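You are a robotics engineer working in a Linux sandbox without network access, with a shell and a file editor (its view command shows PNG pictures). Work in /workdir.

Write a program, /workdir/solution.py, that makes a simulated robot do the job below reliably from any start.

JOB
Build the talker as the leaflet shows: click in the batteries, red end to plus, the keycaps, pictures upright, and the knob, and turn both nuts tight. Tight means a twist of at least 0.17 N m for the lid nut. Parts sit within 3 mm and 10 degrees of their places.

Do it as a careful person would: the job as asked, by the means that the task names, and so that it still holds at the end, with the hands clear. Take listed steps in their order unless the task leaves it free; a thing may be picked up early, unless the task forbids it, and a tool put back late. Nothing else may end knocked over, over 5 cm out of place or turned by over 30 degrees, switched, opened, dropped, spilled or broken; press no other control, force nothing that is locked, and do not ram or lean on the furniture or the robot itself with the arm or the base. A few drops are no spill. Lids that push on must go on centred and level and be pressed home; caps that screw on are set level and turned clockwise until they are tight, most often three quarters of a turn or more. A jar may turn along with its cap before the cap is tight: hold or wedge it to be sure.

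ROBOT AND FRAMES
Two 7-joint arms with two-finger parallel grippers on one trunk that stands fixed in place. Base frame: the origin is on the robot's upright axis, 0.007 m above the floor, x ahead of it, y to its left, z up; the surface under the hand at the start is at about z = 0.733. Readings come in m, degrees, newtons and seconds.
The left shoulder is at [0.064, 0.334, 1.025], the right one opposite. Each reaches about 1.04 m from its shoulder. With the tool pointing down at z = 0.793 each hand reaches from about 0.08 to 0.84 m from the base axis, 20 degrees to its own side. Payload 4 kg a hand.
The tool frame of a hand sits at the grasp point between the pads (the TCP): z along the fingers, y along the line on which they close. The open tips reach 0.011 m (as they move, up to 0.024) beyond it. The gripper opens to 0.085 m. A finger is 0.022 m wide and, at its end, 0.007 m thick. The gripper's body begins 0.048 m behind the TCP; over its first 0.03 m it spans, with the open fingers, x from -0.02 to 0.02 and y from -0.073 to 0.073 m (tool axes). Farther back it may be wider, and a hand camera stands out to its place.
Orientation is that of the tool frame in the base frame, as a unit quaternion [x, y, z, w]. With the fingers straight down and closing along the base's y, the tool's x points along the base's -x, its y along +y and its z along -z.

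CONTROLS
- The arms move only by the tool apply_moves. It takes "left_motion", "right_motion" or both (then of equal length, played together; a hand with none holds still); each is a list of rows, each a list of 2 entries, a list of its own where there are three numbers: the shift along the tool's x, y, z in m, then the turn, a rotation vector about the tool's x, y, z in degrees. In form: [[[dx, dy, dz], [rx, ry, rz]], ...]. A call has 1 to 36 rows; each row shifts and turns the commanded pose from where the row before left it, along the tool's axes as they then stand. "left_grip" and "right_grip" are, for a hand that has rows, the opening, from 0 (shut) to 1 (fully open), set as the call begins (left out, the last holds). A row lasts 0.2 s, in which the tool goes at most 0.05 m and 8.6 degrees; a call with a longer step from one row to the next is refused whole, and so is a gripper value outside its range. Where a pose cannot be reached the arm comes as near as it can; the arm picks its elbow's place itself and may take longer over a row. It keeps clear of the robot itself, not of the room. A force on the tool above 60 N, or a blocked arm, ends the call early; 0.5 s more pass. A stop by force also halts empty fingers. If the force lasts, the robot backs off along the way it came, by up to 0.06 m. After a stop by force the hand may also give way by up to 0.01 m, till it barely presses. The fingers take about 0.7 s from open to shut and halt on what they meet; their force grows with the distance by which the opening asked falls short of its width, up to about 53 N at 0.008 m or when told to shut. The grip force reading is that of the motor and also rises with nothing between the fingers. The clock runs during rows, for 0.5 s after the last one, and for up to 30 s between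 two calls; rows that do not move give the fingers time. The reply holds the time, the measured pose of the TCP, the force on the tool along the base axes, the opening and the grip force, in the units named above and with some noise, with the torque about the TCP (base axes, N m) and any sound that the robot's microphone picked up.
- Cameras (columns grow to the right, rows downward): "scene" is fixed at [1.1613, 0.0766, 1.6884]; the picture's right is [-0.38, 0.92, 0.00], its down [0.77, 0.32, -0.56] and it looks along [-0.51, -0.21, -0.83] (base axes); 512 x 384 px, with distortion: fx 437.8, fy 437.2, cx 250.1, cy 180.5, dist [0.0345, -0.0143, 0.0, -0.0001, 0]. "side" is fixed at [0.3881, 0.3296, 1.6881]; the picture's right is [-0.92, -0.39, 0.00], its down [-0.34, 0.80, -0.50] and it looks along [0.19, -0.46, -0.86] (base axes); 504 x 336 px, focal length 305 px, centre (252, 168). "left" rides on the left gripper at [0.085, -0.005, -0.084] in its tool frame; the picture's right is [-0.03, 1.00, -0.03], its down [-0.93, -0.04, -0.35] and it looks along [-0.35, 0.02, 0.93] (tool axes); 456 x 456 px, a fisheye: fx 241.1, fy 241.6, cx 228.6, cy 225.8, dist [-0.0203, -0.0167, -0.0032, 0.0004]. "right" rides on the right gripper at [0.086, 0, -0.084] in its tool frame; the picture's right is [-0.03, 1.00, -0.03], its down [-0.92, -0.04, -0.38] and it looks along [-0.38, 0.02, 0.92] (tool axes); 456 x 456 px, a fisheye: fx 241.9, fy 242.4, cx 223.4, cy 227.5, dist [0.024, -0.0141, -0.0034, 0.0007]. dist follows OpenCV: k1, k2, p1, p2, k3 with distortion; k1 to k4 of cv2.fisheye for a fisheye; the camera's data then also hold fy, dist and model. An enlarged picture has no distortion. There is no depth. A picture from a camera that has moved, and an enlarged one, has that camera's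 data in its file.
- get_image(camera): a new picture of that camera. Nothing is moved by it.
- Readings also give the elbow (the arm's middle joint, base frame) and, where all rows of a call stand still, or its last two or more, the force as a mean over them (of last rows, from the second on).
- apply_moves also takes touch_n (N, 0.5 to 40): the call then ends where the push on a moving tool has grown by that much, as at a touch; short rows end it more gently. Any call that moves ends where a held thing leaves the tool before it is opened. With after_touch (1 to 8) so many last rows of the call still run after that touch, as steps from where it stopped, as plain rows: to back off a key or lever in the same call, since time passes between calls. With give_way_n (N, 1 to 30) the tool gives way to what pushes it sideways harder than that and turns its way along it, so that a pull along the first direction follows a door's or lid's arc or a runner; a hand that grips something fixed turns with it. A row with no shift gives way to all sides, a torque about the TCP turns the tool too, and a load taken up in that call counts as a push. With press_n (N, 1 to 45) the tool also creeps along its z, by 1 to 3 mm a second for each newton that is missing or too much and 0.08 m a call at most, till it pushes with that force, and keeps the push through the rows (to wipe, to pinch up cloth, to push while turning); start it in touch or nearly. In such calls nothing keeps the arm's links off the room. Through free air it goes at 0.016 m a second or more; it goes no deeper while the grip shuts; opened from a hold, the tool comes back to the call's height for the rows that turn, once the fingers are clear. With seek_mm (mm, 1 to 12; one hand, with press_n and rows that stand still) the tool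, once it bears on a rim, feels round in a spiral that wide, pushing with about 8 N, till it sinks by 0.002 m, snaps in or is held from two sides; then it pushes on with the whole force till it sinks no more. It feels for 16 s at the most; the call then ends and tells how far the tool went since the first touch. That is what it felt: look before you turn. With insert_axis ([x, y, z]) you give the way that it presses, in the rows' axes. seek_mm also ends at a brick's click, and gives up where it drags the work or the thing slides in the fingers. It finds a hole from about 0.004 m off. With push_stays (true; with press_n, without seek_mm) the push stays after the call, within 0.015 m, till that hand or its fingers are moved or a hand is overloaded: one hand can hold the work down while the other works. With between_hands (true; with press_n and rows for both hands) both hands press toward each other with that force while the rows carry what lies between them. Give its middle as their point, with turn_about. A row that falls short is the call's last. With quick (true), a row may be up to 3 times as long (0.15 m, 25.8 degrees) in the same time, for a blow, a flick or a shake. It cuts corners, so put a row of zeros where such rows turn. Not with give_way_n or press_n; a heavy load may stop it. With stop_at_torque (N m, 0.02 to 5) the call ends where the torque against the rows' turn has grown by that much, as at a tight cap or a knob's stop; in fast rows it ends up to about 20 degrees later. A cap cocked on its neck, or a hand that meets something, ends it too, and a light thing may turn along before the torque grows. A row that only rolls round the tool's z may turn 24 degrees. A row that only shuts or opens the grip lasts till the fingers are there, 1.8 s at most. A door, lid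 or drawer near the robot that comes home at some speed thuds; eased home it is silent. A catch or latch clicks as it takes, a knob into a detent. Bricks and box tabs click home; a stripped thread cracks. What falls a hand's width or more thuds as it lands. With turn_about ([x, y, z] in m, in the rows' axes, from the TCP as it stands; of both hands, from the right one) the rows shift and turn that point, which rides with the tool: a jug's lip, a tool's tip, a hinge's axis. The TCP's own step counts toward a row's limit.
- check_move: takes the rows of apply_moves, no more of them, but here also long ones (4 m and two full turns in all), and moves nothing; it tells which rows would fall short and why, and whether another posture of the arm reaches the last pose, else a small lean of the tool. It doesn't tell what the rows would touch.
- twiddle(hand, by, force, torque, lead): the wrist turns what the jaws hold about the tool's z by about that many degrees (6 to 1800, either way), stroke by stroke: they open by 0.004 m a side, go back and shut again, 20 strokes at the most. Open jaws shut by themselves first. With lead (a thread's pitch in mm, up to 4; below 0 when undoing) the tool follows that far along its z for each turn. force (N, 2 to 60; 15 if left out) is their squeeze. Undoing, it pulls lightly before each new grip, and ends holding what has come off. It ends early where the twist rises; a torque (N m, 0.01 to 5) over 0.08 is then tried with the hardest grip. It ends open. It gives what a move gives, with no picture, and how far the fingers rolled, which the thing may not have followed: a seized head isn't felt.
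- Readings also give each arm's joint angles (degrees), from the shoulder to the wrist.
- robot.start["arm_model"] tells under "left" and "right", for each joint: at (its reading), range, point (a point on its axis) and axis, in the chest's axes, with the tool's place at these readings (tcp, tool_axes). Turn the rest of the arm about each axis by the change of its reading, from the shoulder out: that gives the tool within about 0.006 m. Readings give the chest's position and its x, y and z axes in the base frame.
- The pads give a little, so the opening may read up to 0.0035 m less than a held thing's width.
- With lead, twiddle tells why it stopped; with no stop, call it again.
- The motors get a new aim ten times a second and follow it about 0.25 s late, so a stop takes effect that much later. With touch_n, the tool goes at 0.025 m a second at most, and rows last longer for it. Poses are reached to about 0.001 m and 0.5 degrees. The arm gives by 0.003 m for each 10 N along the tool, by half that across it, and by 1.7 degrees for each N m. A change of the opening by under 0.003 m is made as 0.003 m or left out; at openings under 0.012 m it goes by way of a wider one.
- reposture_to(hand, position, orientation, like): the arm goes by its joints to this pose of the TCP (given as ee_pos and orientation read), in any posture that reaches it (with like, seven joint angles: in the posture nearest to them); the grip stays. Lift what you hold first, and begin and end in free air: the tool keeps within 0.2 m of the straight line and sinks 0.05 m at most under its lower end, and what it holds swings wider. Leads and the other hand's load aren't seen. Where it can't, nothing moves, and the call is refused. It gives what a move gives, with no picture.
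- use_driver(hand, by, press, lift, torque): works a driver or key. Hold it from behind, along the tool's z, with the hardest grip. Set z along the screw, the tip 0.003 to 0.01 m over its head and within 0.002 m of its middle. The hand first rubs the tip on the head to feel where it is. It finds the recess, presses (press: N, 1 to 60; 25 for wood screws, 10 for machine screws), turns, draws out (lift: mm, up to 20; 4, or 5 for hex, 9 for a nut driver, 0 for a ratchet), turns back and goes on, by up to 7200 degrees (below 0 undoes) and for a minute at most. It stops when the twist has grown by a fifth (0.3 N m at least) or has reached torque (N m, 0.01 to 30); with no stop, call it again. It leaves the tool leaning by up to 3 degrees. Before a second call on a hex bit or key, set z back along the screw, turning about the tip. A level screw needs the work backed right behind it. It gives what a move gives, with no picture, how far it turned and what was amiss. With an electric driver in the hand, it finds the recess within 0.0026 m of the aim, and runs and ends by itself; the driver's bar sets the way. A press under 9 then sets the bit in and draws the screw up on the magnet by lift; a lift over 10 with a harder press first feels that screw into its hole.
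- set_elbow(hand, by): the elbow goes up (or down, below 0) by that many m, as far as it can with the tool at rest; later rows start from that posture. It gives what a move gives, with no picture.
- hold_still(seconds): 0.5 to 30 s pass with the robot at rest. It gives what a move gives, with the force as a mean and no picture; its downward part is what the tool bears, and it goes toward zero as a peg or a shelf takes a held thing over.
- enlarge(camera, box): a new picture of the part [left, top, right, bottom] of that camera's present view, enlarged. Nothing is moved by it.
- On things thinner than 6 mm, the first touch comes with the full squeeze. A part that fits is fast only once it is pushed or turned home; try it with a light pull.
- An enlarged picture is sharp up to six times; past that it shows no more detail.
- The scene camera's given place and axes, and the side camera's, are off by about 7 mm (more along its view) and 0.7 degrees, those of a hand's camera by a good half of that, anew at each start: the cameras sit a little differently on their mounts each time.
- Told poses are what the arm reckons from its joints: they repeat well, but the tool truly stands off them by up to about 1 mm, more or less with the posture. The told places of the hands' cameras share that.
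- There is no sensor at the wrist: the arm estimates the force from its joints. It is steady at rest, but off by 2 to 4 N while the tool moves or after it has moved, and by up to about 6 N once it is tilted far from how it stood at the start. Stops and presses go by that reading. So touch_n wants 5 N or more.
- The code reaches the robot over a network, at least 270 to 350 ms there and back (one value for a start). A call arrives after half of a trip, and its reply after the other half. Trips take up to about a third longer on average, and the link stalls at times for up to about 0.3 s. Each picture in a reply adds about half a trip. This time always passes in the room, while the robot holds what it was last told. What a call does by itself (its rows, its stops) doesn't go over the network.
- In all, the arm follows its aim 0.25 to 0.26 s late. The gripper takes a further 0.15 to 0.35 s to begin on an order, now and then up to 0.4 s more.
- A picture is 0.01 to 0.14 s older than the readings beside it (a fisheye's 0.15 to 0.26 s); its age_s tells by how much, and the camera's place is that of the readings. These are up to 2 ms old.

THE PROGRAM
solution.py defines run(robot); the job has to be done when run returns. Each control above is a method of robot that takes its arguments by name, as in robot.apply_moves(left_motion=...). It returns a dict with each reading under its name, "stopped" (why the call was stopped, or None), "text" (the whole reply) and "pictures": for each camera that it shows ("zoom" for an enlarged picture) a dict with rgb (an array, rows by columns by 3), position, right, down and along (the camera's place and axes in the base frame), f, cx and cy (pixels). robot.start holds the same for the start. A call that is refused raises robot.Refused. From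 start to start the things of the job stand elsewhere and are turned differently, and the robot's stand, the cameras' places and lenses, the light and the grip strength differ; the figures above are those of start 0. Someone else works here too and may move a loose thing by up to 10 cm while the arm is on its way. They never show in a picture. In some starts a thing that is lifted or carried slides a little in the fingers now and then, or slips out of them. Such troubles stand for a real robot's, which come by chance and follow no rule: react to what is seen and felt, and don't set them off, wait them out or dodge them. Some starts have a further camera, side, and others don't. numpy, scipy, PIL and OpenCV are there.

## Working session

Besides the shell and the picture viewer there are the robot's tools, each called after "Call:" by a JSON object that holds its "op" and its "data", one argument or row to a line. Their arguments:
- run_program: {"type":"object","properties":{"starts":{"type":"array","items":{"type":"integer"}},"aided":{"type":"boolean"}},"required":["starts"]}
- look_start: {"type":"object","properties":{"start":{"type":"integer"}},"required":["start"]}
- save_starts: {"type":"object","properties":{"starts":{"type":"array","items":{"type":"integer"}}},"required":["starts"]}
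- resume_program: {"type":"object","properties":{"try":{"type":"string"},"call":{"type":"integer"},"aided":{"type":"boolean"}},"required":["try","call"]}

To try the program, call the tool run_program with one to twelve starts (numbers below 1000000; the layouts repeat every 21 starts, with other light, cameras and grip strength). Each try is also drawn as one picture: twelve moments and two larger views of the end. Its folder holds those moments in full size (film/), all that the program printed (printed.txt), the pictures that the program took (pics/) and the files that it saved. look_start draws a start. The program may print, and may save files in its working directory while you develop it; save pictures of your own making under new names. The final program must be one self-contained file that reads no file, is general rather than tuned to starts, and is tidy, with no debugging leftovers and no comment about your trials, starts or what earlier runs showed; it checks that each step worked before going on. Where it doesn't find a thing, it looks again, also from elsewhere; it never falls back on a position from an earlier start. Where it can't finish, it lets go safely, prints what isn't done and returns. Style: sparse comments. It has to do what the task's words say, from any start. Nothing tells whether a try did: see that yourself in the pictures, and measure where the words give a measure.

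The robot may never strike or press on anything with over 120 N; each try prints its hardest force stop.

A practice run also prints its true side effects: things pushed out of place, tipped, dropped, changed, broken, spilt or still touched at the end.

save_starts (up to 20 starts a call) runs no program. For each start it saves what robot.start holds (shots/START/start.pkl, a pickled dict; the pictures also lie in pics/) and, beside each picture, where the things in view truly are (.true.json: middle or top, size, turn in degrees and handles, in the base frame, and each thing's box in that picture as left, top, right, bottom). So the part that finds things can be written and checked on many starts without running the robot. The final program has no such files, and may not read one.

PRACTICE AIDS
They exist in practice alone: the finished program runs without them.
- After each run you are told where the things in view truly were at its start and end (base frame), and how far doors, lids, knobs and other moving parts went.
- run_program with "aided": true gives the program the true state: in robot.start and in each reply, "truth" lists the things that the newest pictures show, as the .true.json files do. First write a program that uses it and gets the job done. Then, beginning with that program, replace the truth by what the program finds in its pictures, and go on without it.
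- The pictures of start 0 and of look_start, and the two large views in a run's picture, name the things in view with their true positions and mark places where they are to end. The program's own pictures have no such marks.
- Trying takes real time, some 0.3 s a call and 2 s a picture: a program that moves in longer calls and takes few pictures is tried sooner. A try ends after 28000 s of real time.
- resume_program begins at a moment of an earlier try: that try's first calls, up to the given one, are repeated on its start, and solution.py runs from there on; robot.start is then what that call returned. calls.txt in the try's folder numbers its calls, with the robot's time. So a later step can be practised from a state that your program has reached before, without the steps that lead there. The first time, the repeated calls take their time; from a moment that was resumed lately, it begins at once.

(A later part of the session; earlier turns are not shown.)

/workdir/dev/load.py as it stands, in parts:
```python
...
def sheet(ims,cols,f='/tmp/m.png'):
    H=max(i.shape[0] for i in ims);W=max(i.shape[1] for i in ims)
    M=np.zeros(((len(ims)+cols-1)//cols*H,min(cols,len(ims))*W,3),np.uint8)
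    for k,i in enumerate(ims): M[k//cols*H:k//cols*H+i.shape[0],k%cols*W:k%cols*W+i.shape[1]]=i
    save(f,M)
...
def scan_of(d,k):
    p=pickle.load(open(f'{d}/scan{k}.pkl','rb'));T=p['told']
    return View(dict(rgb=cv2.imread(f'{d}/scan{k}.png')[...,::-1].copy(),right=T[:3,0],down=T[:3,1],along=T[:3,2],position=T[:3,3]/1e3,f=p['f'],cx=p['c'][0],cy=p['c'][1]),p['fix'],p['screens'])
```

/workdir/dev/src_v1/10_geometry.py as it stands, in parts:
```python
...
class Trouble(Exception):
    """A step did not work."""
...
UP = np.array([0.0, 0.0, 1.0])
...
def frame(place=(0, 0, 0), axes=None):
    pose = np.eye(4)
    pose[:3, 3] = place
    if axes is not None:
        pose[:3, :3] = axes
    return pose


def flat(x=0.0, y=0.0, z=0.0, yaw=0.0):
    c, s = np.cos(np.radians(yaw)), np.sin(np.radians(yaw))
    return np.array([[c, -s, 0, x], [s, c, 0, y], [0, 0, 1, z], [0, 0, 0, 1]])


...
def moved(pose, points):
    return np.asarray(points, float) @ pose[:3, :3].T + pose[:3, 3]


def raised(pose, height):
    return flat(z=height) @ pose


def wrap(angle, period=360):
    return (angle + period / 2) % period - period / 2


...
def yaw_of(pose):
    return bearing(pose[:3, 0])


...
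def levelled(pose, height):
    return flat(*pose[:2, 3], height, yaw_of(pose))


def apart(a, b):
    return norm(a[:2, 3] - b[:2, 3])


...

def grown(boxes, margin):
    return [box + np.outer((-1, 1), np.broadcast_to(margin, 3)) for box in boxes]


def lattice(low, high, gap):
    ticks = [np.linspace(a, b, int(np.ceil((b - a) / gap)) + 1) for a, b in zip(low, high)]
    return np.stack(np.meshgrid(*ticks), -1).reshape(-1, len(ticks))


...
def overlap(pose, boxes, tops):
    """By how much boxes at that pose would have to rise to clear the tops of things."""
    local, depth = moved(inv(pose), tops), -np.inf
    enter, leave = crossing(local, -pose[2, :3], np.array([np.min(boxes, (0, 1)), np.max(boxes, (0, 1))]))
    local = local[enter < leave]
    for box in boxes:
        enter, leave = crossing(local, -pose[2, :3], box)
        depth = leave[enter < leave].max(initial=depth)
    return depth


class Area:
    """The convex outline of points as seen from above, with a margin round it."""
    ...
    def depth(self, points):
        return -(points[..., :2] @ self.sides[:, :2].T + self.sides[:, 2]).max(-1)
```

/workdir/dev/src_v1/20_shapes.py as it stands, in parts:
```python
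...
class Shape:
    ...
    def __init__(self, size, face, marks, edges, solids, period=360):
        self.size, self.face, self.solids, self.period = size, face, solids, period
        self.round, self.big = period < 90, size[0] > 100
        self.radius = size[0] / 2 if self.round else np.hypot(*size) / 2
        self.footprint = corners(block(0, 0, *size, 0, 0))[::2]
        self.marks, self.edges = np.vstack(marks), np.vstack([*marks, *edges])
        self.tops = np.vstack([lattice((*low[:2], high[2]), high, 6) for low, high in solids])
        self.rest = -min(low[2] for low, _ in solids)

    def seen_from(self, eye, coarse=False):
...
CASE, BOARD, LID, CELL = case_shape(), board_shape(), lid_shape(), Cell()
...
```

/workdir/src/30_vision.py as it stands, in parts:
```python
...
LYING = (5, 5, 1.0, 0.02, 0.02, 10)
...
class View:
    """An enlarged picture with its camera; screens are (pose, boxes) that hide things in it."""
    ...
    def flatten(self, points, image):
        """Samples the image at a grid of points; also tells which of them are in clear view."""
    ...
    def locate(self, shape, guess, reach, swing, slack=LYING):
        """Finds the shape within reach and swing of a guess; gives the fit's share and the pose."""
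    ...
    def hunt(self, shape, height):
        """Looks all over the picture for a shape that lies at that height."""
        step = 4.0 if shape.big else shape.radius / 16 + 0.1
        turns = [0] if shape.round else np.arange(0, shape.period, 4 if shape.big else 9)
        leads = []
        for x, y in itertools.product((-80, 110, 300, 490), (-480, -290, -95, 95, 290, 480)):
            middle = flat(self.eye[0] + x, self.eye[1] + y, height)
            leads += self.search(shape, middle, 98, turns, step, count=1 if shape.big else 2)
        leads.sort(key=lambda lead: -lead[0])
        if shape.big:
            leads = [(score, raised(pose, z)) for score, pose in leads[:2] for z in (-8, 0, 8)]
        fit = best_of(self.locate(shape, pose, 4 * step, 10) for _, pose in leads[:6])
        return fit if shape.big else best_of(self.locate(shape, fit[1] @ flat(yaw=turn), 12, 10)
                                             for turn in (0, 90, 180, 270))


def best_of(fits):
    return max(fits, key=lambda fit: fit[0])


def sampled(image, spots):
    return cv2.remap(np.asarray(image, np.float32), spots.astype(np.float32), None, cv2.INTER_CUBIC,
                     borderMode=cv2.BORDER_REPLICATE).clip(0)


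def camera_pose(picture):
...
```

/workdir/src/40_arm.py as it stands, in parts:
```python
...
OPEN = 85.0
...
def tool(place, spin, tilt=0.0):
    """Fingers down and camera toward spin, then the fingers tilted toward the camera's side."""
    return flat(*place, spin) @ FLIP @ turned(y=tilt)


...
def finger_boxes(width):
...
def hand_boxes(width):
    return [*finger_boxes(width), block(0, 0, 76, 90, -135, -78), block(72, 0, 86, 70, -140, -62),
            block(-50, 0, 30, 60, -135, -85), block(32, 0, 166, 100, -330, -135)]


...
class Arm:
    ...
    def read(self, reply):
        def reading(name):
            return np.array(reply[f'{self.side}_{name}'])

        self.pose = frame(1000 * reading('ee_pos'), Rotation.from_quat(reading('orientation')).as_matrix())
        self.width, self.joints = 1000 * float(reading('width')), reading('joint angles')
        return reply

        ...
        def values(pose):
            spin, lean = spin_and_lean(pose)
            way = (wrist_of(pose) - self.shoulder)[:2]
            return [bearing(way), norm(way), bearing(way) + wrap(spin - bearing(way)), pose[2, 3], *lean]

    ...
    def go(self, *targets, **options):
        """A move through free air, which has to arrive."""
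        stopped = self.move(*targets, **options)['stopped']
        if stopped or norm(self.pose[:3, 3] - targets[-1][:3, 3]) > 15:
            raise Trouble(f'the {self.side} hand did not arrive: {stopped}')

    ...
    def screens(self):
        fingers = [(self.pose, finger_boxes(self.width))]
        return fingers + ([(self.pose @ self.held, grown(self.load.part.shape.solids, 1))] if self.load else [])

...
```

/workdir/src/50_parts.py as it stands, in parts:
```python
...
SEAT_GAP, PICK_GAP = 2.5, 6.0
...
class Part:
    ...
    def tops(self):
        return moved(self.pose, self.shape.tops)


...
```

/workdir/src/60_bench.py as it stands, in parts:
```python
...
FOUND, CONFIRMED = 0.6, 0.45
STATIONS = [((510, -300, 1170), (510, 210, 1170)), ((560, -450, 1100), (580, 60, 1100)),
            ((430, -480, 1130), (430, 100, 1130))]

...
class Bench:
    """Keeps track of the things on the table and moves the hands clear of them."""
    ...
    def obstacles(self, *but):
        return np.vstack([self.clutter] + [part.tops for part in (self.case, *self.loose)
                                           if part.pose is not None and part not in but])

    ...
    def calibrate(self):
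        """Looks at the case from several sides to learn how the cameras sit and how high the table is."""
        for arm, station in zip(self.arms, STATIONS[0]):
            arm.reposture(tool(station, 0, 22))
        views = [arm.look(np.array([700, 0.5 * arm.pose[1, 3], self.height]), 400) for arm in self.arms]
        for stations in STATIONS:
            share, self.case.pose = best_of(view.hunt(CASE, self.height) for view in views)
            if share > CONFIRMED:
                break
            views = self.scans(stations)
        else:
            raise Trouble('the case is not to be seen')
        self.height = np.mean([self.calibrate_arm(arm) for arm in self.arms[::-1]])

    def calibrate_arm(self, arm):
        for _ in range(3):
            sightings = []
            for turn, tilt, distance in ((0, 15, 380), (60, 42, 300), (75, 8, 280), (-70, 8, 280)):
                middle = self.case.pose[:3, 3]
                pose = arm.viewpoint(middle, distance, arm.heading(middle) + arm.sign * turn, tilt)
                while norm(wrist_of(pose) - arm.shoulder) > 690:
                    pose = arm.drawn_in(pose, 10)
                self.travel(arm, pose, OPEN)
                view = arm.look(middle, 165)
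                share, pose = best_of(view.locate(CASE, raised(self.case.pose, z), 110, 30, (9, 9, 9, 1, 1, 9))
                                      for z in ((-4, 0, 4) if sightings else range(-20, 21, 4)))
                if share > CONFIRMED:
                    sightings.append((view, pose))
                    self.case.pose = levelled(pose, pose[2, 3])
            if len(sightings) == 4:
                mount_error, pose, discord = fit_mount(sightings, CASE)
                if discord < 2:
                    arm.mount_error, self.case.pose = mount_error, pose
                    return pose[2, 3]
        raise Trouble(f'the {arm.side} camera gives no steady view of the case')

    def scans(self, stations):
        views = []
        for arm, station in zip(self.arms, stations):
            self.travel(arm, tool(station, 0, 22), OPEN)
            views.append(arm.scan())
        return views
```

```bash
cd /workdir && sed -E 's/F \[.*j3,7/ /' runs/023_start3/log.txt | grep -v fit | cut -c1-160; grep -h "MOUNT\|HEIGHT\|hunt\|stopped\|reach" runs/023_start{2,7,13}/log.txt | cut -c1-200
```

```text
3 9.8 (7) repos r [509.80 -300.00 1170.00 yaw -0.02 tilt 21.68]   -2.5 -5.3 0.083 -0.334  
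4 19.6 (12) repos l [509.70 209.80 1169.80 yaw -0.15 tilt 22.15]   -5.4 -21.3 0.101 0.325  
   hunt CASE q=0.69 [667.53 -8.69 739.51 yaw -91.66 tilt 0.00]
   hunt CASE q=0.54 [661.19 19.59 739.87 yaw -91.78 tilt 0.00]
7 42.9 (62) apply r motion=10 [341.40 -270.10 959.50 yaw 0.00 tilt 0.47]   -6.5 -12.7 0.086 -0.333  
8 46.3 (66) apply l motion=13 grip=1.0 [665.80 -13.70 1019.00 yaw -28.96 tilt 14.97]   -7.4 -3.1 0.333 0.198  
10 58.8 (90) apply l motion=11 grip=1.0 [663.70 85.50 903.00 yaw -87.72 tilt 42.20]   -45.8 82.2 0.402 0.44  
12 64.1 (97) apply l motion=8 grip=1.0 [638.10 -17.00 896.70 yaw -103.25 tilt 8.21]   -27.3 67.7 0.404 0.218  
14 71.8 (105) apply l motion=21 grip=1.0 [673.70 38.20 898.00 yaw 42.19 tilt 8.01]   7.2 -69.7 0.366 0.153  
MOUNT [  2.14   1.24 -13.52   0.18   0.08   0.1 ] [671.65 2.03 730.81 yaw -92.13 tilt 0.02] discord 0.15
16 78.6 (112) apply l motion=15 [339.40 270.10 959.80 yaw 0.11 tilt 0.16]   -4.0 -12.6 0.086 0.332  
17 82.6 (114) apply r motion=16 grip=1.0 [667.00 -23.90 1007.80 yaw 28.60 tilt 14.83]   -9.9 -1.7 0.329 -0.225  
19 95.1 (136) apply r motion=11 grip=1.0 [685.30 -112.80 894.40 yaw 88.56 tilt 41.95]   -46.9 83.4 0.411 -0.452  
21 100.2 (143) apply r motion=8 grip=1.0 [651.70 -17.10 910.20 yaw 103.29 tilt 7.90]   -29.6 69.7 0.406 -0.242  
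23 107.9 (150) apply r motion=21 grip=1.0 [651.50 -9.30 910.10 yaw -41.70 tilt 7.88]   5.3 -72.8 0.353 -0.142  
MOUNT [-1.34  0.34 -2.17 -0.02  0.04 -0.06] [672.15 1.70 731.74 yaw -91.95 tilt 0.01] discord 0.15
HEIGHT 731.2741331788408 [{'name': 'talker case', 'centre': [0.672, 0.002, 0.753], 'size': [0.216, 0.18, 0.043], 'yaw': -92.0, 'tilt': 0, 'foot_top_z': [0.732, 
25 114.8 (157) apply r motion=16 grip=1.0 [510.10 -300.20 1169.50 yaw 0.15 tilt 22.15]   -1.6 -5.3 0.081 -0.334  
scan 1 (165)
39 124.6 (166) apply r motion=10 [340.00 -270.80 959.40 yaw -0.11 tilt 0.26]   -5.5 -12.6 0.086 -0.332  
40 127.9 (168) apply l motion=12 grip=1.0 [510.00 209.10 1170.60 yaw 0.14 tilt 21.68]   -6.8 -21.5 0.103 0.325  
scan 2 (176)
   hunt CASE q=0.62 [736.14 -154.03 747.48 yaw -97.27 tilt 0.00]
   hunt CASE q=0.67 [735.34 -146.73 739.98 yaw -97.17 tilt 0.00]
MOUNT [ 2.39 -1.44  0.16  0.06  0.19  0.2 ] [738.24 -153.85 739.98 yaw -97.49 tilt 0.02] discord 0.09
MOUNT [ 0.84 -1.41  3.99 -0.18  0.08 -0.12] [738.40 -154.25 738.78 yaw -97.83 tilt 0.04] discord 0.16
HEIGHT 739.3777704055672 [{'name': 'talker case', 'centre': [0.738, -0.154, 0.761], 'size': [0.216, 0.18, 0.043], 'yaw': -98.0, 'tilt': 0, 'foot_top_z': [0.739, 0.782]}]
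   hunt CASE q=0.66 [712.76 139.79 732.90 yaw -108.63 tilt 0.00]
   hunt CASE q=0.62 [721.13 149.16 740.44 yaw -109.75 tilt 0.00]
MOUNT [ 0.82  5.44 -0.27 -0.07 -0.14  0.  ] [717.31 147.03 740.66 yaw -108.67 tilt 0.01] discord 0.38
MOUNT [ 0.14 -2.72 -8.9   0.14 -0.13 -0.29] [718.06 147.45 739.86 yaw -108.52 tilt 0.02] discord 0.21
HEIGHT 740.2587453479865 [{'name': 'talker case', 'centre': [0.718, 0.147, 0.761], 'size': [0.216, 0.18, 0.043], 'yaw': -109.0, 'tilt': 0, 'foot_top_z': [0.74, 0.783]}]
   hunt CASE q=0.62 [679.73 -247.66 748.43 yaw -112.25 tilt 0.00]
   hunt CASE q=0.68 [680.75 -247.42 747.56 yaw -112.58 tilt 0.00]
MOUNT [-4.85  5.16  1.54  0.3  -0.05  0.02] [682.76 -250.57 741.70 yaw -112.68 tilt 0.02] discord 0.18
MOUNT [1.51 4.   0.46 0.18 0.21 0.04] [682.30 -251.63 740.38 yaw -112.56 tilt 0.03] discord 0.31
HEIGHT 741.0404728465628 [{'name': 'talker case', 'centre': [0.683, -0.251, 0.763], 'size': [0.216, 0.18, 0.043], 'yaw': -113.0, 'tilt': 0, 'foot_top_z': [0.741, 0.784]}]
```

```bash
cd /workdir && python3 - <<'E'
p='src/30_vision.py';s=open(p).read()
a=s.index('        leads.sort(');b=s.index('def best_of')
s=s[:a]+'''        leads.sort(key=lambda lead: -lead[0])
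        fit = best_of(self.locate(shape, pose, 4 * step, 10) for _, pose in leads[:6])
        return fit if shape.big else best_of(self.locate(shape, fit[1] @ flat(yaw=turn), 12, 10)
                                             for turn in (0, 90, 180, 270))

    def at_height(self, pose, height):
        """The pose shifted along the line of sight."""
        ray = self.eye - pose[:3, 3]
        return frame(ray * (height - pose[2, 3]) / ray[2]) @ pose

    def gauge(self, shape, guess, depth):
        """Fits a big shape whose height is known only to within that depth."""
        return best_of(self.locate(shape, self.at_height(guess, guess[2, 3] + z), 8, 3, (9, 9, 9, 1, 1, 9))
                       for z in range(-depth, depth + 1, 4))


'''+s[b:]
open(p,'w').write(s)
p='src/60_bench.py';s=open(p).read()
s=s.replace("best_of(view.hunt(CASE, self.height) for view in views)","best_of(view.gauge(CASE, view.hunt(CASE, self.height)[1], 24)\n                                            for view in views)")
a=s.index("                share, pose = best_of(view.locate(CASE");b=s.index("                if share > CONFIRMED:\n                    sightings")
s=s[:a]+"                share, pose = view.gauge(CASE, view.locate(CASE, self.case.pose, 105, 12)[1],\n                                         4 if sightings else 24)\n"+s[b:]
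s+='''
    def survey(self):
        missing = [self.case, *self.loose]
        for stations in STATIONS:
            views = self.scans(stations)
            missing = self.identify(missing, views)
            if not missing:
                break
        else:
            raise Trouble('not to be seen: ' + ', '.join(part.name for part in missing))
        if self.ground is None:
            outline = np.vstack([moved(part.pose, part.shape.footprint) for part in (self.case, *self.loose)])
            self.ground = Area(outline)
            self.airspace = Area(np.vstack([outline, *(arm.shoulder for arm in self.arms)]))
        self.map_clutter(views)

    def identify(self, wanted, views):
        """Finds parts, first where they lay, then anywhere; gives those that are still missing."""
        def screen(part):
            for view in views:
                view.screens.append((part.pose, grown([part.shape.bounds], 4)))

        def spotted(part, fits):
            best = 0, None
            for fit in fits:
                best = best_of((best, fit))
                if best[0] > 0.8:
                    break
            if best[0] > FOUND:
                part.pose = levelled(best[1], self.height + part.shape.rest)
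                screen(part)
            return best[0] > FOUND

        for part in (self.case, *self.loose):
            if part not in wanted:
                screen(part)
        wanted = [part for part in sorted(wanted, key=lambda part: not part.shape.big) if part.pose is None
                  or not spotted(part, (view.locate(part.shape, part.pose, 8, 8) for view in views))]
        return [part for part in wanted
                if not spotted(part, (view.hunt(part.shape, self.height + part.shape.rest) for view in views))]
'''
open(p,'w').write(s)
p='src/20_shapes.py';s=open(p).read()
s=s.replace("        self.rest = -min(low[2] for low, _ in solids)\n","        self.bounds = bounds_of(solids)\n        self.rest = -self.bounds[0, 2]\n")
open(p,'w').write(s)
p='src/10_geometry.py';s=open(p).read()
s=s.replace("def grown(","def bounds_of(boxes):\n    return np.array([np.min(boxes, (0, 1)), np.max(boxes, (0, 1))])\n\n\ndef grown(")
s=s.replace("np.array([np.min(boxes, (0, 1)), np.max(boxes, (0, 1))]))\n    local","bounds_of(boxes))\n    local")
open(p,'w').write(s)
E
cat >> dev/load.py <<'E'
class Dummy:
    def __init__(s): s.start=pickle.load(open('/workdir/shots/0/start.pkl','rb'))
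    def get_image(s,camera): return s.start
NM={'case':'talker case','lid':'talker lid','board':'switch board','nut':'lid nut','knob':'volume knob'}
E
cat > dev/t6.py <<'E'
from load import *
import sys
_h=View.hunt;LAST=[]
def h(s,*a): o=_h(s,*a);LAST.append(round(o[0]*100));return o
View.hunt=h
for d in sys.argv[1:]:
    st=pickle.load(open(d+'/state.pkl','rb'));vs=[scan_of(d,k) for k in(1,2)];t0=time.time()
    B=Bench(Dummy());B.height=st['height'];B.case.pose=st['case'];LAST.clear()
    miss=B.identify([B.case,*B.loose],vs);o=''
    for p in [B.case,*B.loose]:
        if p.pose is None: continue
        e=min([(norm(p.pose[:2,3]-np.array(t['centre'][:2])*1e3),0 if p.shape.round else wrap(yaw_of(p.pose)-t['yaw'])) for t in st['truth'].get(NM.get(p.name,p.name),[])],default=(-1,0))
        o+=f'{p.name[:4]} {e[0]:.1f}/{e[1]:.0f}, '
    print(d,f'{time.time()-t0:.0f}s',[p.name for p in miss],o,LAST,flush=True)
    pickle.dump(dict(poses=[p.pose for p in [B.case,*B.loose]],screens=[v.screens for v in vs]),open(d+'/found.pkl','wb'))
E
cd dev; python3 t6.py ../runs/023_start{3,2,7,13}
```

```text
../runs/023_start3 37s [] case 0.6/0, batt 0.6/1, batt 0.8/-0, spea 0.6/0, boar 0.1/-0, more 1.3/-0, drin 0.1/0, eat  0.0/-0, yes  0.8/0, no k 0.9/-0, help 1.3/0, lid 0.9/-0, nut 0.9/0, nut 0.2/0, knob 0.5/0,  [95, 93, 90, 87, 100, 32, 88, 90, 36, 90, 96, 38, 82, 78, 95, 94, 32, 72, 93]
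../runs/023_start2 35s [] case 1.4/0, batt 1.4/-1, batt 0.7/0, spea 2.0/0, boar 1.3/-1, more 1.3/0, drin 0.8/-0, eat  1.5/-0, yes  2.1/0, no k 1.6/-0, help 1.5/-0, lid 2.5/-0, nut 1.4/0, nut 3.3/0, knob 1.7/0,  [93, 87, 80, 0, 65, 0, 100, 90, 82, 95, 84, 27, 86, 83, 94, 64, 94, 87]
../runs/023_start7 45s [] case 0.7/0, batt 0.4/0, batt 1.5/-0, spea 0.5/0, boar 0.3/-0, more 1.0/0, drin 0.7/1, eat  0.7/-0, yes  1.0/1, no k 0.3/-0, help 0.4/-1, lid 0.4/0, nut 0.6/0, nut 0.3/0, knob 0.5/0,  [96, 22, 92, 91, 70, 87, 48, 100, 26, 89, 91, 36, 95, 80, 96, 90, 94, 91, 77, 37, 85]
../runs/023_start13 32s ['nut'] case 1.1/0, batt 3.2/1, batt 5.5/-0, spea 1.1/0, boar 0.3/-0, more 0.9/1, drin 2.0/1, eat  0.8/-1, yes  0.6/1, no k 0.7/-0, help 1.4/0, lid 3.0/1, nut 1.5/0, knob 1.3/0,  [91, 90, 81, 68, 71, 100, 83, 89, 37, 88, 92, 92, 86, 95, 32, 36, 94]
```

```bash
cd /workdir/dev && cat > t7.py <<'E'
from load import *
import sys
ims=[]
for d in sys.argv[1:]:
    st=pickle.load(open(d+'/state.pkl','rb'));F=pickle.load(open(d+'/found.pkl','rb'));vs=[scan_of(d,k) for k in(1,2)]
    x,y=np.mgrid[1100:340:-3,800:-800:-3];P=np.dstack([x,y,0*x+st['height']])
    E=[]
    for v,sc in zip(vs,F['screens']):
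        v.screens=sc
        patch,clear=v.flatten(P,v.blurred(2))
        e=norm(cv2.morphologyEx(patch,cv2.MORPH_GRADIENT,np.ones((3,3))),axis=2)
        clear=ndimage.binary_erosion(clear,iterations=1)
        E.append(np.where(clear,e,np.nan))
    im=np.dstack([np.nan_to_num(E[0])*5,np.nan_to_num(E[1])*5,60*np.isnan(E[0])+60*np.isnan(E[1])]).clip(0,255).astype(np.uint8)
    ims.append(cv2.resize(im,None,fx=1.5,fy=1.5))
sheet(ims,2)
E
python3 t7.py ../runs/023_start{3,2,7,13}
```

```text
(no output)
```

View /tmp/m.png

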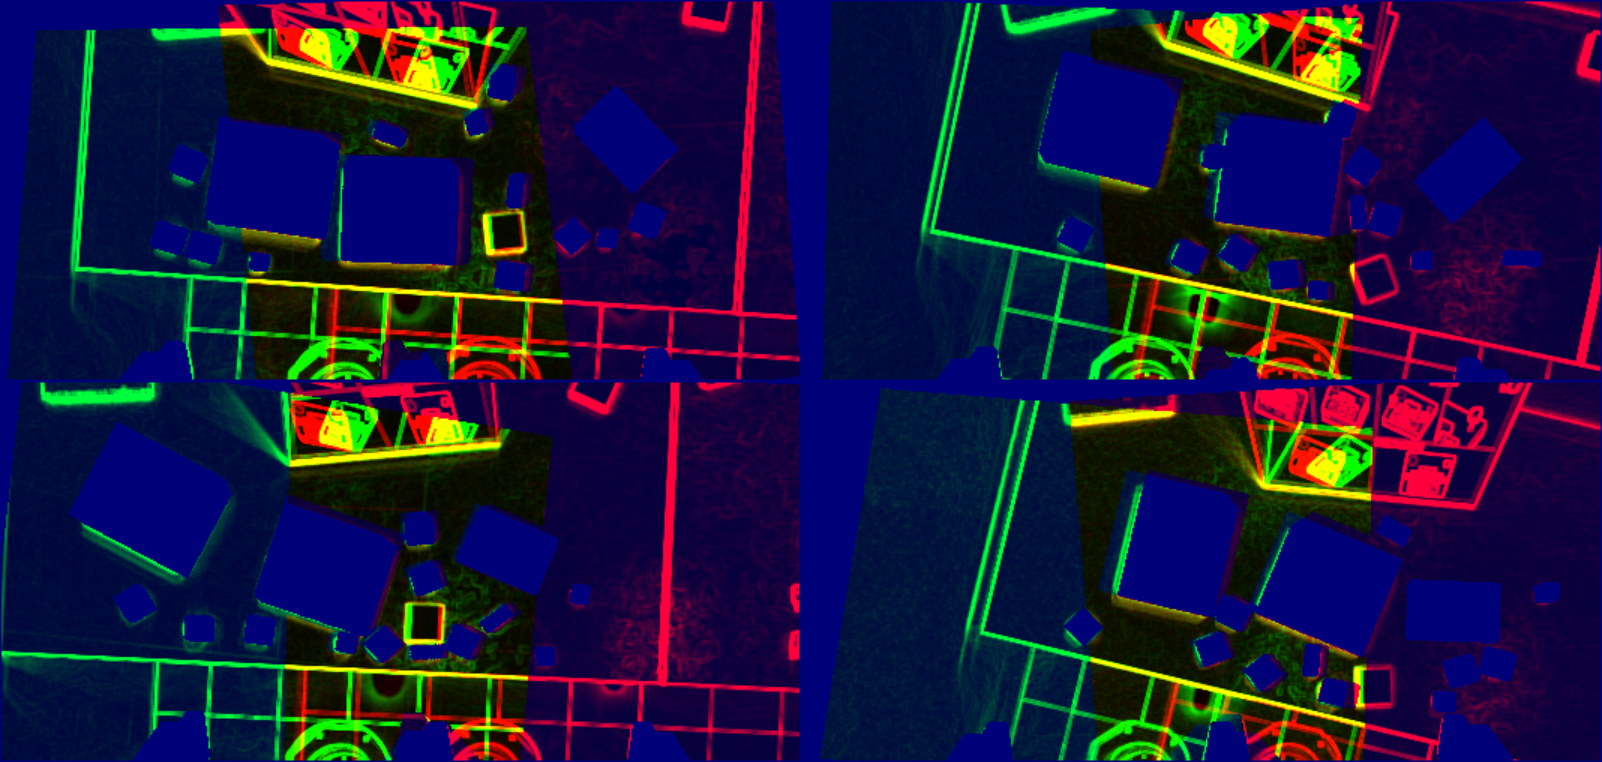

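```bash
cd /workdir && python3 - <<'E'
p='src/60_bench.py';s=open(p).read()
s=s.replace('''STATIONS = [((510, -300, 1170), (510, 210, 1170)), ((560, -450, 1100), (580, 60, 1100)),
            ((430, -480, 1130), (430, 100, 1130))]''','''STATIONS = [((510, -300, 1170), (510, 210, 1170)), ((460, -470, 1120), (440, 60, 1120)),
            ((620, -170, 1090), (620, 260, 1090))]''')
s=s.replace("tool(station, 0, 22), OPEN)","tool(station, 0, 22), 0)")
a=s.index("        def spotted(");
s=s[:a]+'''        def spotted(part, find):
            fits = []
            for view in views:
                share, pose = find(view)
                if share > FOUND:
                    fits.append((share - apart(pose, view.pose) / 1500, pose))
                    if fits[-1][0] > 0.6:
                        break
            if fits:
                part.pose = levelled(best_of(fits)[1], self.height + part.shape.rest)
                screen(part)
            return bool(fits)

        for part in (self.case, *self.loose):
            if part not in wanted:
                screen(part)
        wanted = [part for part in sorted(wanted, key=lambda part: not part.shape.big)
                  if part.pose is None or not spotted(part, lambda view: view.locate(part.shape, part.pose, 8, 8))]
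        return [part for part in wanted
                if not spotted(part, lambda view: view.hunt(part.shape, self.height + part.shape.rest))]

    def map_clutter(self, views):
        """Takes sharp edges that belong to no part for other things, and long ones at the back for tall."""
        x, y = np.mgrid[340:1100:2, -850:850:2]
        places = np.dstack([x, y, np.full(x.shape, self.height)])
        edges, blank = np.zeros((2, *x.shape), bool)
        for view in views:
            patch, clear = view.flatten(places, view.image)
            sharp = clear & (norm(cv2.GaussianBlur(patch, (0, 0), 0.7) - cv2.GaussianBlur(patch, (0, 0), 1.6),
                                  axis=2) > 5.5)
            edges |= sharp
            blank |= ndimage.binary_erosion(clear & ~sharp, iterations=3)
        labels, _ = ndimage.label(ndimage.binary_dilation(edges & ~blank, iterations=2))
        parts = KDTree(np.vstack([part.tops[:, :2] for part in (self.case, *self.loose)]))
        clutter = [np.zeros((0, 3))]
        for cells in ndimage.value_indices(labels * (edges & ~blank), ignore_value=0).values():
            points = places[cells][::3]
            points = points[parts.query(points[:, :2])[0] > 12]
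            length = norm(np.ptp(points, axis=0)) if len(points) > 8 else 0
            if length > 30:
                clutter.append(points + 12 * UP)
            if length > 160:
                back = points[(points[:, 0] > 760) & (self.ground.depth(points) > -160)][::2]
                clutter += [back + (15 * step, 0, 35 * step + 35) for step in range(8)]
        self.clutter = np.vstack(clutter)
'''
open(p,'w').write(s)
E
cd dev; cat > t7.py <<'E'
from load import *
import sys
ims=[]
for d in sys.argv[1:]:
    st=pickle.load(open(d+'/state.pkl','rb'));F=pickle.load(open(d+'/found.pkl','rb'));vs=[scan_of(d,k) for k in(1,2)]
    B=Bench(Dummy());B.height=st['height']
    for p,T in zip([B.case,*B.loose],F['poses']): p.pose=T
    B.loose=[p for p in B.loose if p.pose is not None]
    for v,sc in zip(vs,F['screens']): v.screens=sc
    B.ground=Area(np.vstack([moved(p.pose,p.shape.footprint) for p in [B.case,*B.loose]]))
    t=time.time();B.map_clutter(vs);print(len(B.clutter),time.time()-t)
    ims.append(draw_map(B,d[-7:]))
sheet(ims,2 if len(ims)<5 else 3)
E
cat >> load.py <<'E'
def draw_map(B,txt='',k=0.4):
    im=np.full((int(780*k),int(1600*k),3),255,np.uint8)
    def put(P,c):
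        u=((800-P[:,1])*k).astype(int);v=((1100-P[:,0])*k).astype(int);m=(u>=0)&(v>=0)&(u<im.shape[1])&(v<im.shape[0]);im[v[m],u[m]]=c
    put(B.clutter[B.clutter[:,2]>B.height+20],(255,150,150));put(B.clutter[B.clutter[:,2]<B.height+20],(0,0,0))
    for p in [B.case,*B.loose]: put(p.tops,(0,0,255))
    cv2.putText(im,txt,(4,16),0,.6,(0,0,0),1);im[-1]=0;im[:,-1]=0
    return im
E
python3 t7.py ../runs/023_start{3,2,7,13}
```

```text
17605 0.05925273895263672
15844 0.05252337455749512
14649 0.05180954933166504
13820 0.06260418891906738
```

View /tmp/m.png

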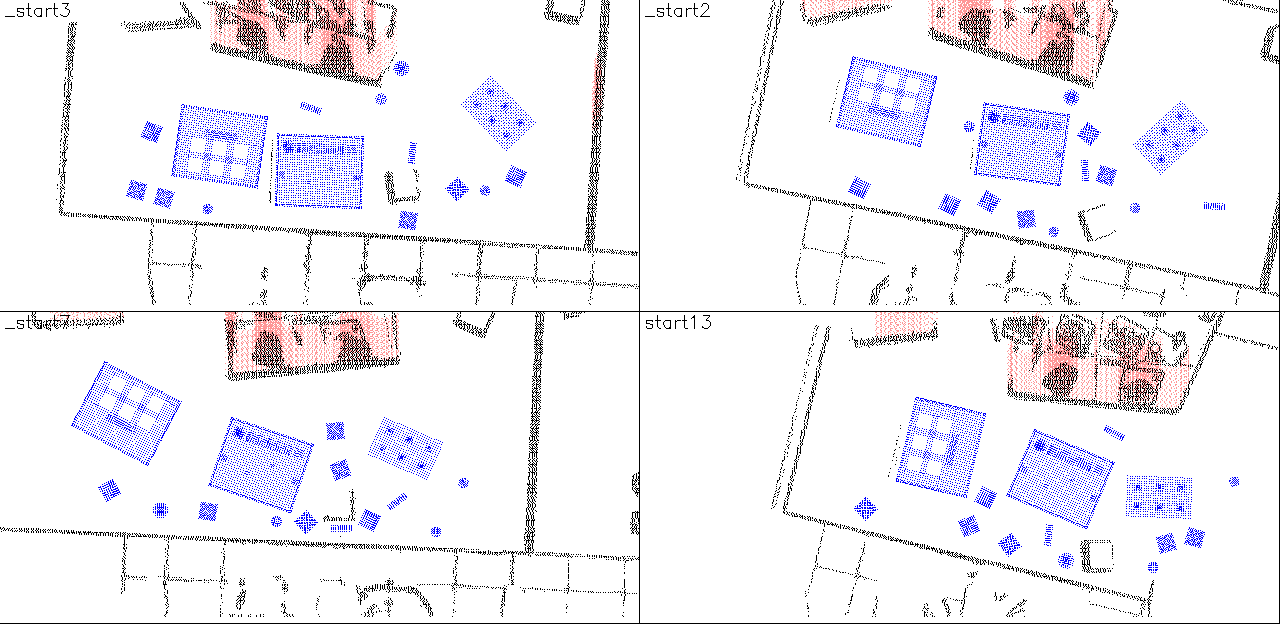

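```bash
cd /workdir && python3 - <<'E'
p='src/60_bench.py';s=open(p).read()
a=s.index("    def map_clutter(");
s=s[:a]+'''    def map_clutter(self, views):
        """Takes sharp edges that belong to no part for other things, and long ones at the back for tall."""
        x, y = np.mgrid[340:1100:2, -850:850:2]
        places = np.dstack([x, y, np.full(x.shape, self.height)])
        edges, blank = np.zeros((2, *x.shape), bool)
        for view in views:
            patch, clear = view.flatten(places, view.image)
            sharp = norm(cv2.GaussianBlur(patch, (0, 0), 0.7) - cv2.GaussianBlur(patch, (0, 0), 1.6), axis=2) > 5
            edges |= clear & sharp
            blank |= ndimage.binary_erosion(clear & ~sharp, iterations=2)
        for part in (self.case, *self.loose):
            outline = Area(moved(part.pose, part.shape.footprint), 20 if part.shape.big else 10)
            edges[edges] = outline.depth(places[edges]) < 0
        labels, _ = ndimage.label(ndimage.binary_dilation(edges, iterations=2))
        lengths = np.array([0] + [2 * norm(labels[box].shape) for box in ndimage.find_objects(labels)])
        length = lengths[labels] * edges
        behind = np.maximum.accumulate((length > 180) & ~blank & (x > 780)).cumsum(0)
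        heights = ndimage.maximum_filter(np.where(behind, 25 + 4.5 * behind, 12 * (length > 45)), 3)
        tops = (places + heights[..., None] * UP)[::3, ::3][heights[::3, ::3] > 0]
        self.clutter = tops[self.ground.depth(tops) > -150]
'''
open(p,'w').write(s)
E
cd dev; python3 t7.py ../runs/023_start{3,2,7,13}
```

```text
3328 0.0993506908416748
3157 0.10492181777954102
2561 0.1071169376373291
2689 0.0922694206237793
```

View /tmp/m.png

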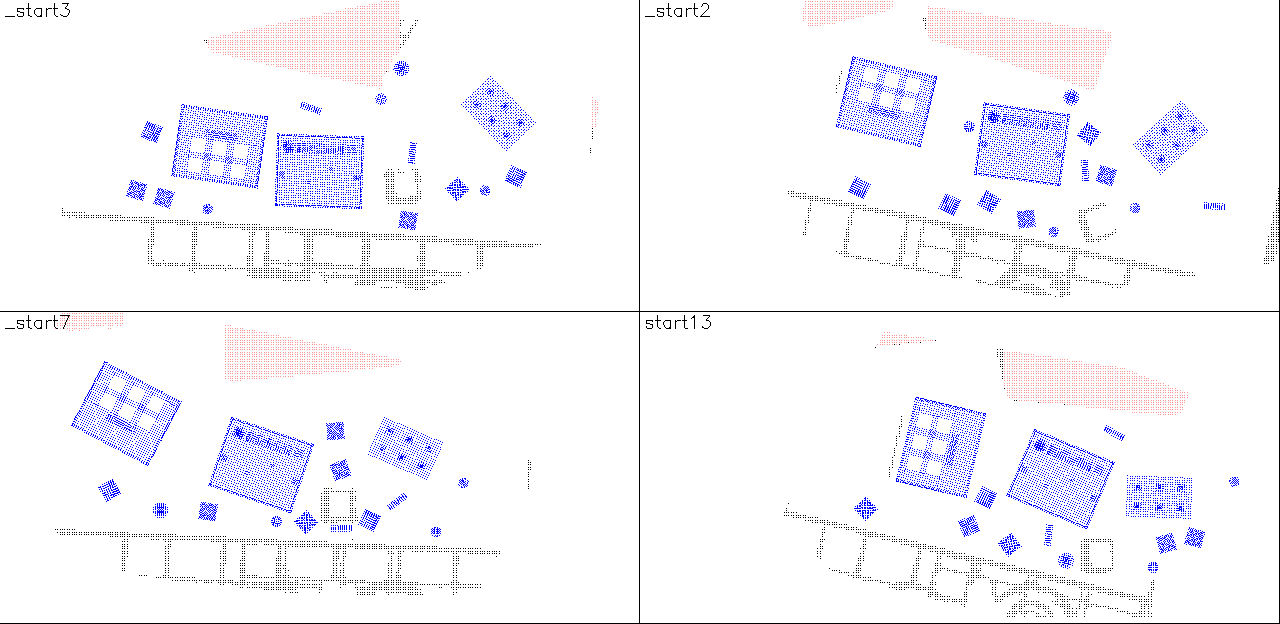

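```bash
cd /workdir && sed -i 's/(length > 180)/(length > 320)/; s/20 if part.shape.big else 10/26 if part.shape.big else 10/' src/60_bench.py && cat >> src/60_bench.py <<'E'

    def sight(self, arm, part):
        """Takes a close look at a part on the table."""
        pose = arm.find(part, part.pose, LYING)
        yaw = yaw_of(part.pose if part.shape.round else pose)
        part.pose = flat(*pose[:2, 3], self.height + part.shape.rest, yaw)
        return pose
E
cat > src/70_plan.py <<'E'
# ---------------------------------------------------------------- choosing hands, holds and places

HOVER = 45
EASY, AWKWARD = 130, 200

Hold = namedtuple('Hold', 'cost arm part grasp')


def kind_of(hold):
    """Holds of one kind pass into each other without letting go."""
    return hold.arm, hold.grasp.tilt if hold.part.shape.round else id(hold.grasp)


def cost_of(holds):
    return min((hold.cost for hold in holds.values()), default=np.inf)


def usable(holds):
    return {kind: hold for kind, hold in holds.items() if hold.cost < max(AWKWARD, cost_of(holds) + 40)}


def best_pair(starts, ends):
    pairs = [(starts[kind], ends[kind]) for kind in starts if kind in ends]
    return min(pairs, key=lambda pair: pair[0].cost + pair[1].cost, default=None)


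class Planner(Bench):
    def reaching(self, part, pose, grasps):
        hands = pose @ np.array([grasp.pose for grasp in grasps])
        for arm in self.arms:
            strains = arm.strain(np.vstack([hands, raised(hands, HOVER)]), self.airspace).reshape(2, -1).max(0)
            for grasp, strain in zip(grasps, strains):
                if strain < np.inf:
                    yield Hold(strain + abs(grasp.tilt) + grasp.width / 3, arm, part, grasp)

    def holds(self, part, pose, kinds=None, seated=False):
        """The best hold of each kind on the part at that pose."""
        holds, tops = {}, None
        for hold in sorted(self.reaching(part, pose, part.seat_grasps if seated else part.grasps),
                           key=lambda hold: hold.cost):
            kind = kind_of(hold)
            best = holds[kind].cost if kind in holds else np.inf
            if hold.cost < best and (kinds is None or kind in kinds):
                tops = self.obstacles(part, seated and self.case) if tops is None else tops
                boxes = hand_boxes(hold.grasp.width + 2 * PICK_GAP) + finger_boxes(hold.grasp.width)
                depth = overlap(pose @ hold.grasp.pose, grown(boxes, 2), tops)
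                cost = hold.cost + (AWKWARD + 10 * depth if depth > 0 else 0)
                if cost < best:
                    holds[kind] = hold._replace(cost=cost)
        return holds

    def seat_holds(self, part):
        holds = self.holds(part, self.case.pose @ part.seat, seated=True)
        return {kind: hold for kind, hold in holds.items() if hold.cost < AWKWARD}

    def free_places(self, part, lane):
        """Free places on the table, those on the part's way to the case first."""
        shape = part.shape
        crowd = KDTree(self.obstacles(part)[:, :2])
        cover = lattice(*shape.bounds * (1, 1, 0), 20) * (0.75 if shape.round else 1)
        spots = lattice((380, -800, 0), (900, 800, 0), 20)
        spots = spots[self.ground.depth(spots) > shape.size[1] / 2 - 40]
        places = []
        for turn in [0] if shape.round else range(-150, 181, 30):
            pose = flat(0, 0, self.height + shape.rest, yaw_of(part.pose) + turn)
            points = spots[:, None] + moved(pose, cover)
            room = crowd.query(points[..., :2], distance_upper_bound=40)[0].min(1)
            if lane:
                room = np.minimum(room, 10 - lane.depth(points).max(1))
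            free = (room > (14 if shape.big else 26)) & (self.ground.depth(points).min(1) > -40)
            places += [(apart(place, part.pose) + 1.3 * apart(place, self.case.pose) + abs(turn) / 3, place)
                       for place in (frame(spot) @ pose for spot in spots[free])]
        return [place for _, place in sorted(places, key=lambda place: place[0])]

    def stopover(self, part, picks, seats=None, lane=None):
        """Where to set a part down so that it is then easy to take for its seat: place and two holds."""
        plans = []
        for place in self.free_places(part, lane):
            puts = [hold.cost for hold in self.reaching(part, place, part.grasps) if kind_of(hold) in picks]
            if puts:
                onward = min((hold.cost + (0 if not seats or kind_of(hold) in seats else 2 * AWKWARD + hold.cost)
                              for hold in self.reaching(part, place, part.grasps)), default=np.inf)
                plans.append((min(puts) + onward + len(plans) ** 0.5, place))
        plans.sort(key=lambda plan: plan[0])
        best = np.inf, None
        for least, place in plans[:150]:
            if least + 30 > best[0]:
                break
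            pair, takes = best_pair(picks, self.holds(part, place, picks)), self.holds(part, place)
            onward = min(hold.cost + (0 if not seats or kind in seats else 2 * AWKWARD + hold.cost)
                         for kind, hold in takes.items())
            cost = pair[0].cost - cost_of(picks) + pair[1].cost + onward
            if cost < best[0]:
                best = cost, (place, *pair)
        if best[1] is None:
            raise Trouble(f'there is no room to set the {part.name} down')
        return best[1]

    def case_place(self, part):
        """Where to slide the case so that the part's seat is in reach, and the later ones if can be:
        the place, the lane that leads there and the parts that lie in the lane."""
        case = self.case
        picks = {other: usable(self.holds(other, other.pose)) for other in self.loose}
        plans = []
        for x, y, turn in itertools.product(range(-220, 61, 20), range(-210, 211, 30), (-24, -12, 0, 12, 24)):
            place = flat(case.pose[0, 3] + x, case.pose[1, 3] + y, self.height, self.case_yaw + turn)
            if self.ground.depth(moved(place, case.shape.footprint)).min() < -40:
                continue
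            lane = Area(np.vstack([moved(case.pose, 0.98 * CASE.footprint), moved(place, 1.1 * CASE.footprint)]))
            if self.clutter.size and lane.depth(self.clutter).max() > 0:
                continue
            blockers = [other for other in self.loose if lane.depth(other.tops).max() > 0]
            cost = (apart(place, case.pose) + 2 * abs(wrap(yaw_of(place) - yaw_of(case.pose)))) / 150
            cost += sum(5 if other.shape.big else 1.5 for other in blockers)
            for other in self.loose:
                kinds = {kind_of(hold) for hold in self.reaching(other, place @ other.seat, other.seat_grasps)
                         if hold.cost < EASY - 50}
                cost += 0 if kinds & set(picks[other]) else 1 if kinds else np.inf if other is part else 1.6
                if cost == np.inf:
                    break
            else:
                plans.append((cost, place, lane, blockers))
        grips = usable(self.holds(case, case.pose))
        for _, place, lane, blockers in sorted(plans, key=lambda plan: plan[0]):
            if cost_of(self.holds(case, place, grips, ignored=blockers)) < AWKWARD:
                return place, lane, blockers
        raise Trouble(f'the place of the {part.name} cannot be brought within reach')
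E
```

```text
(no output)
```

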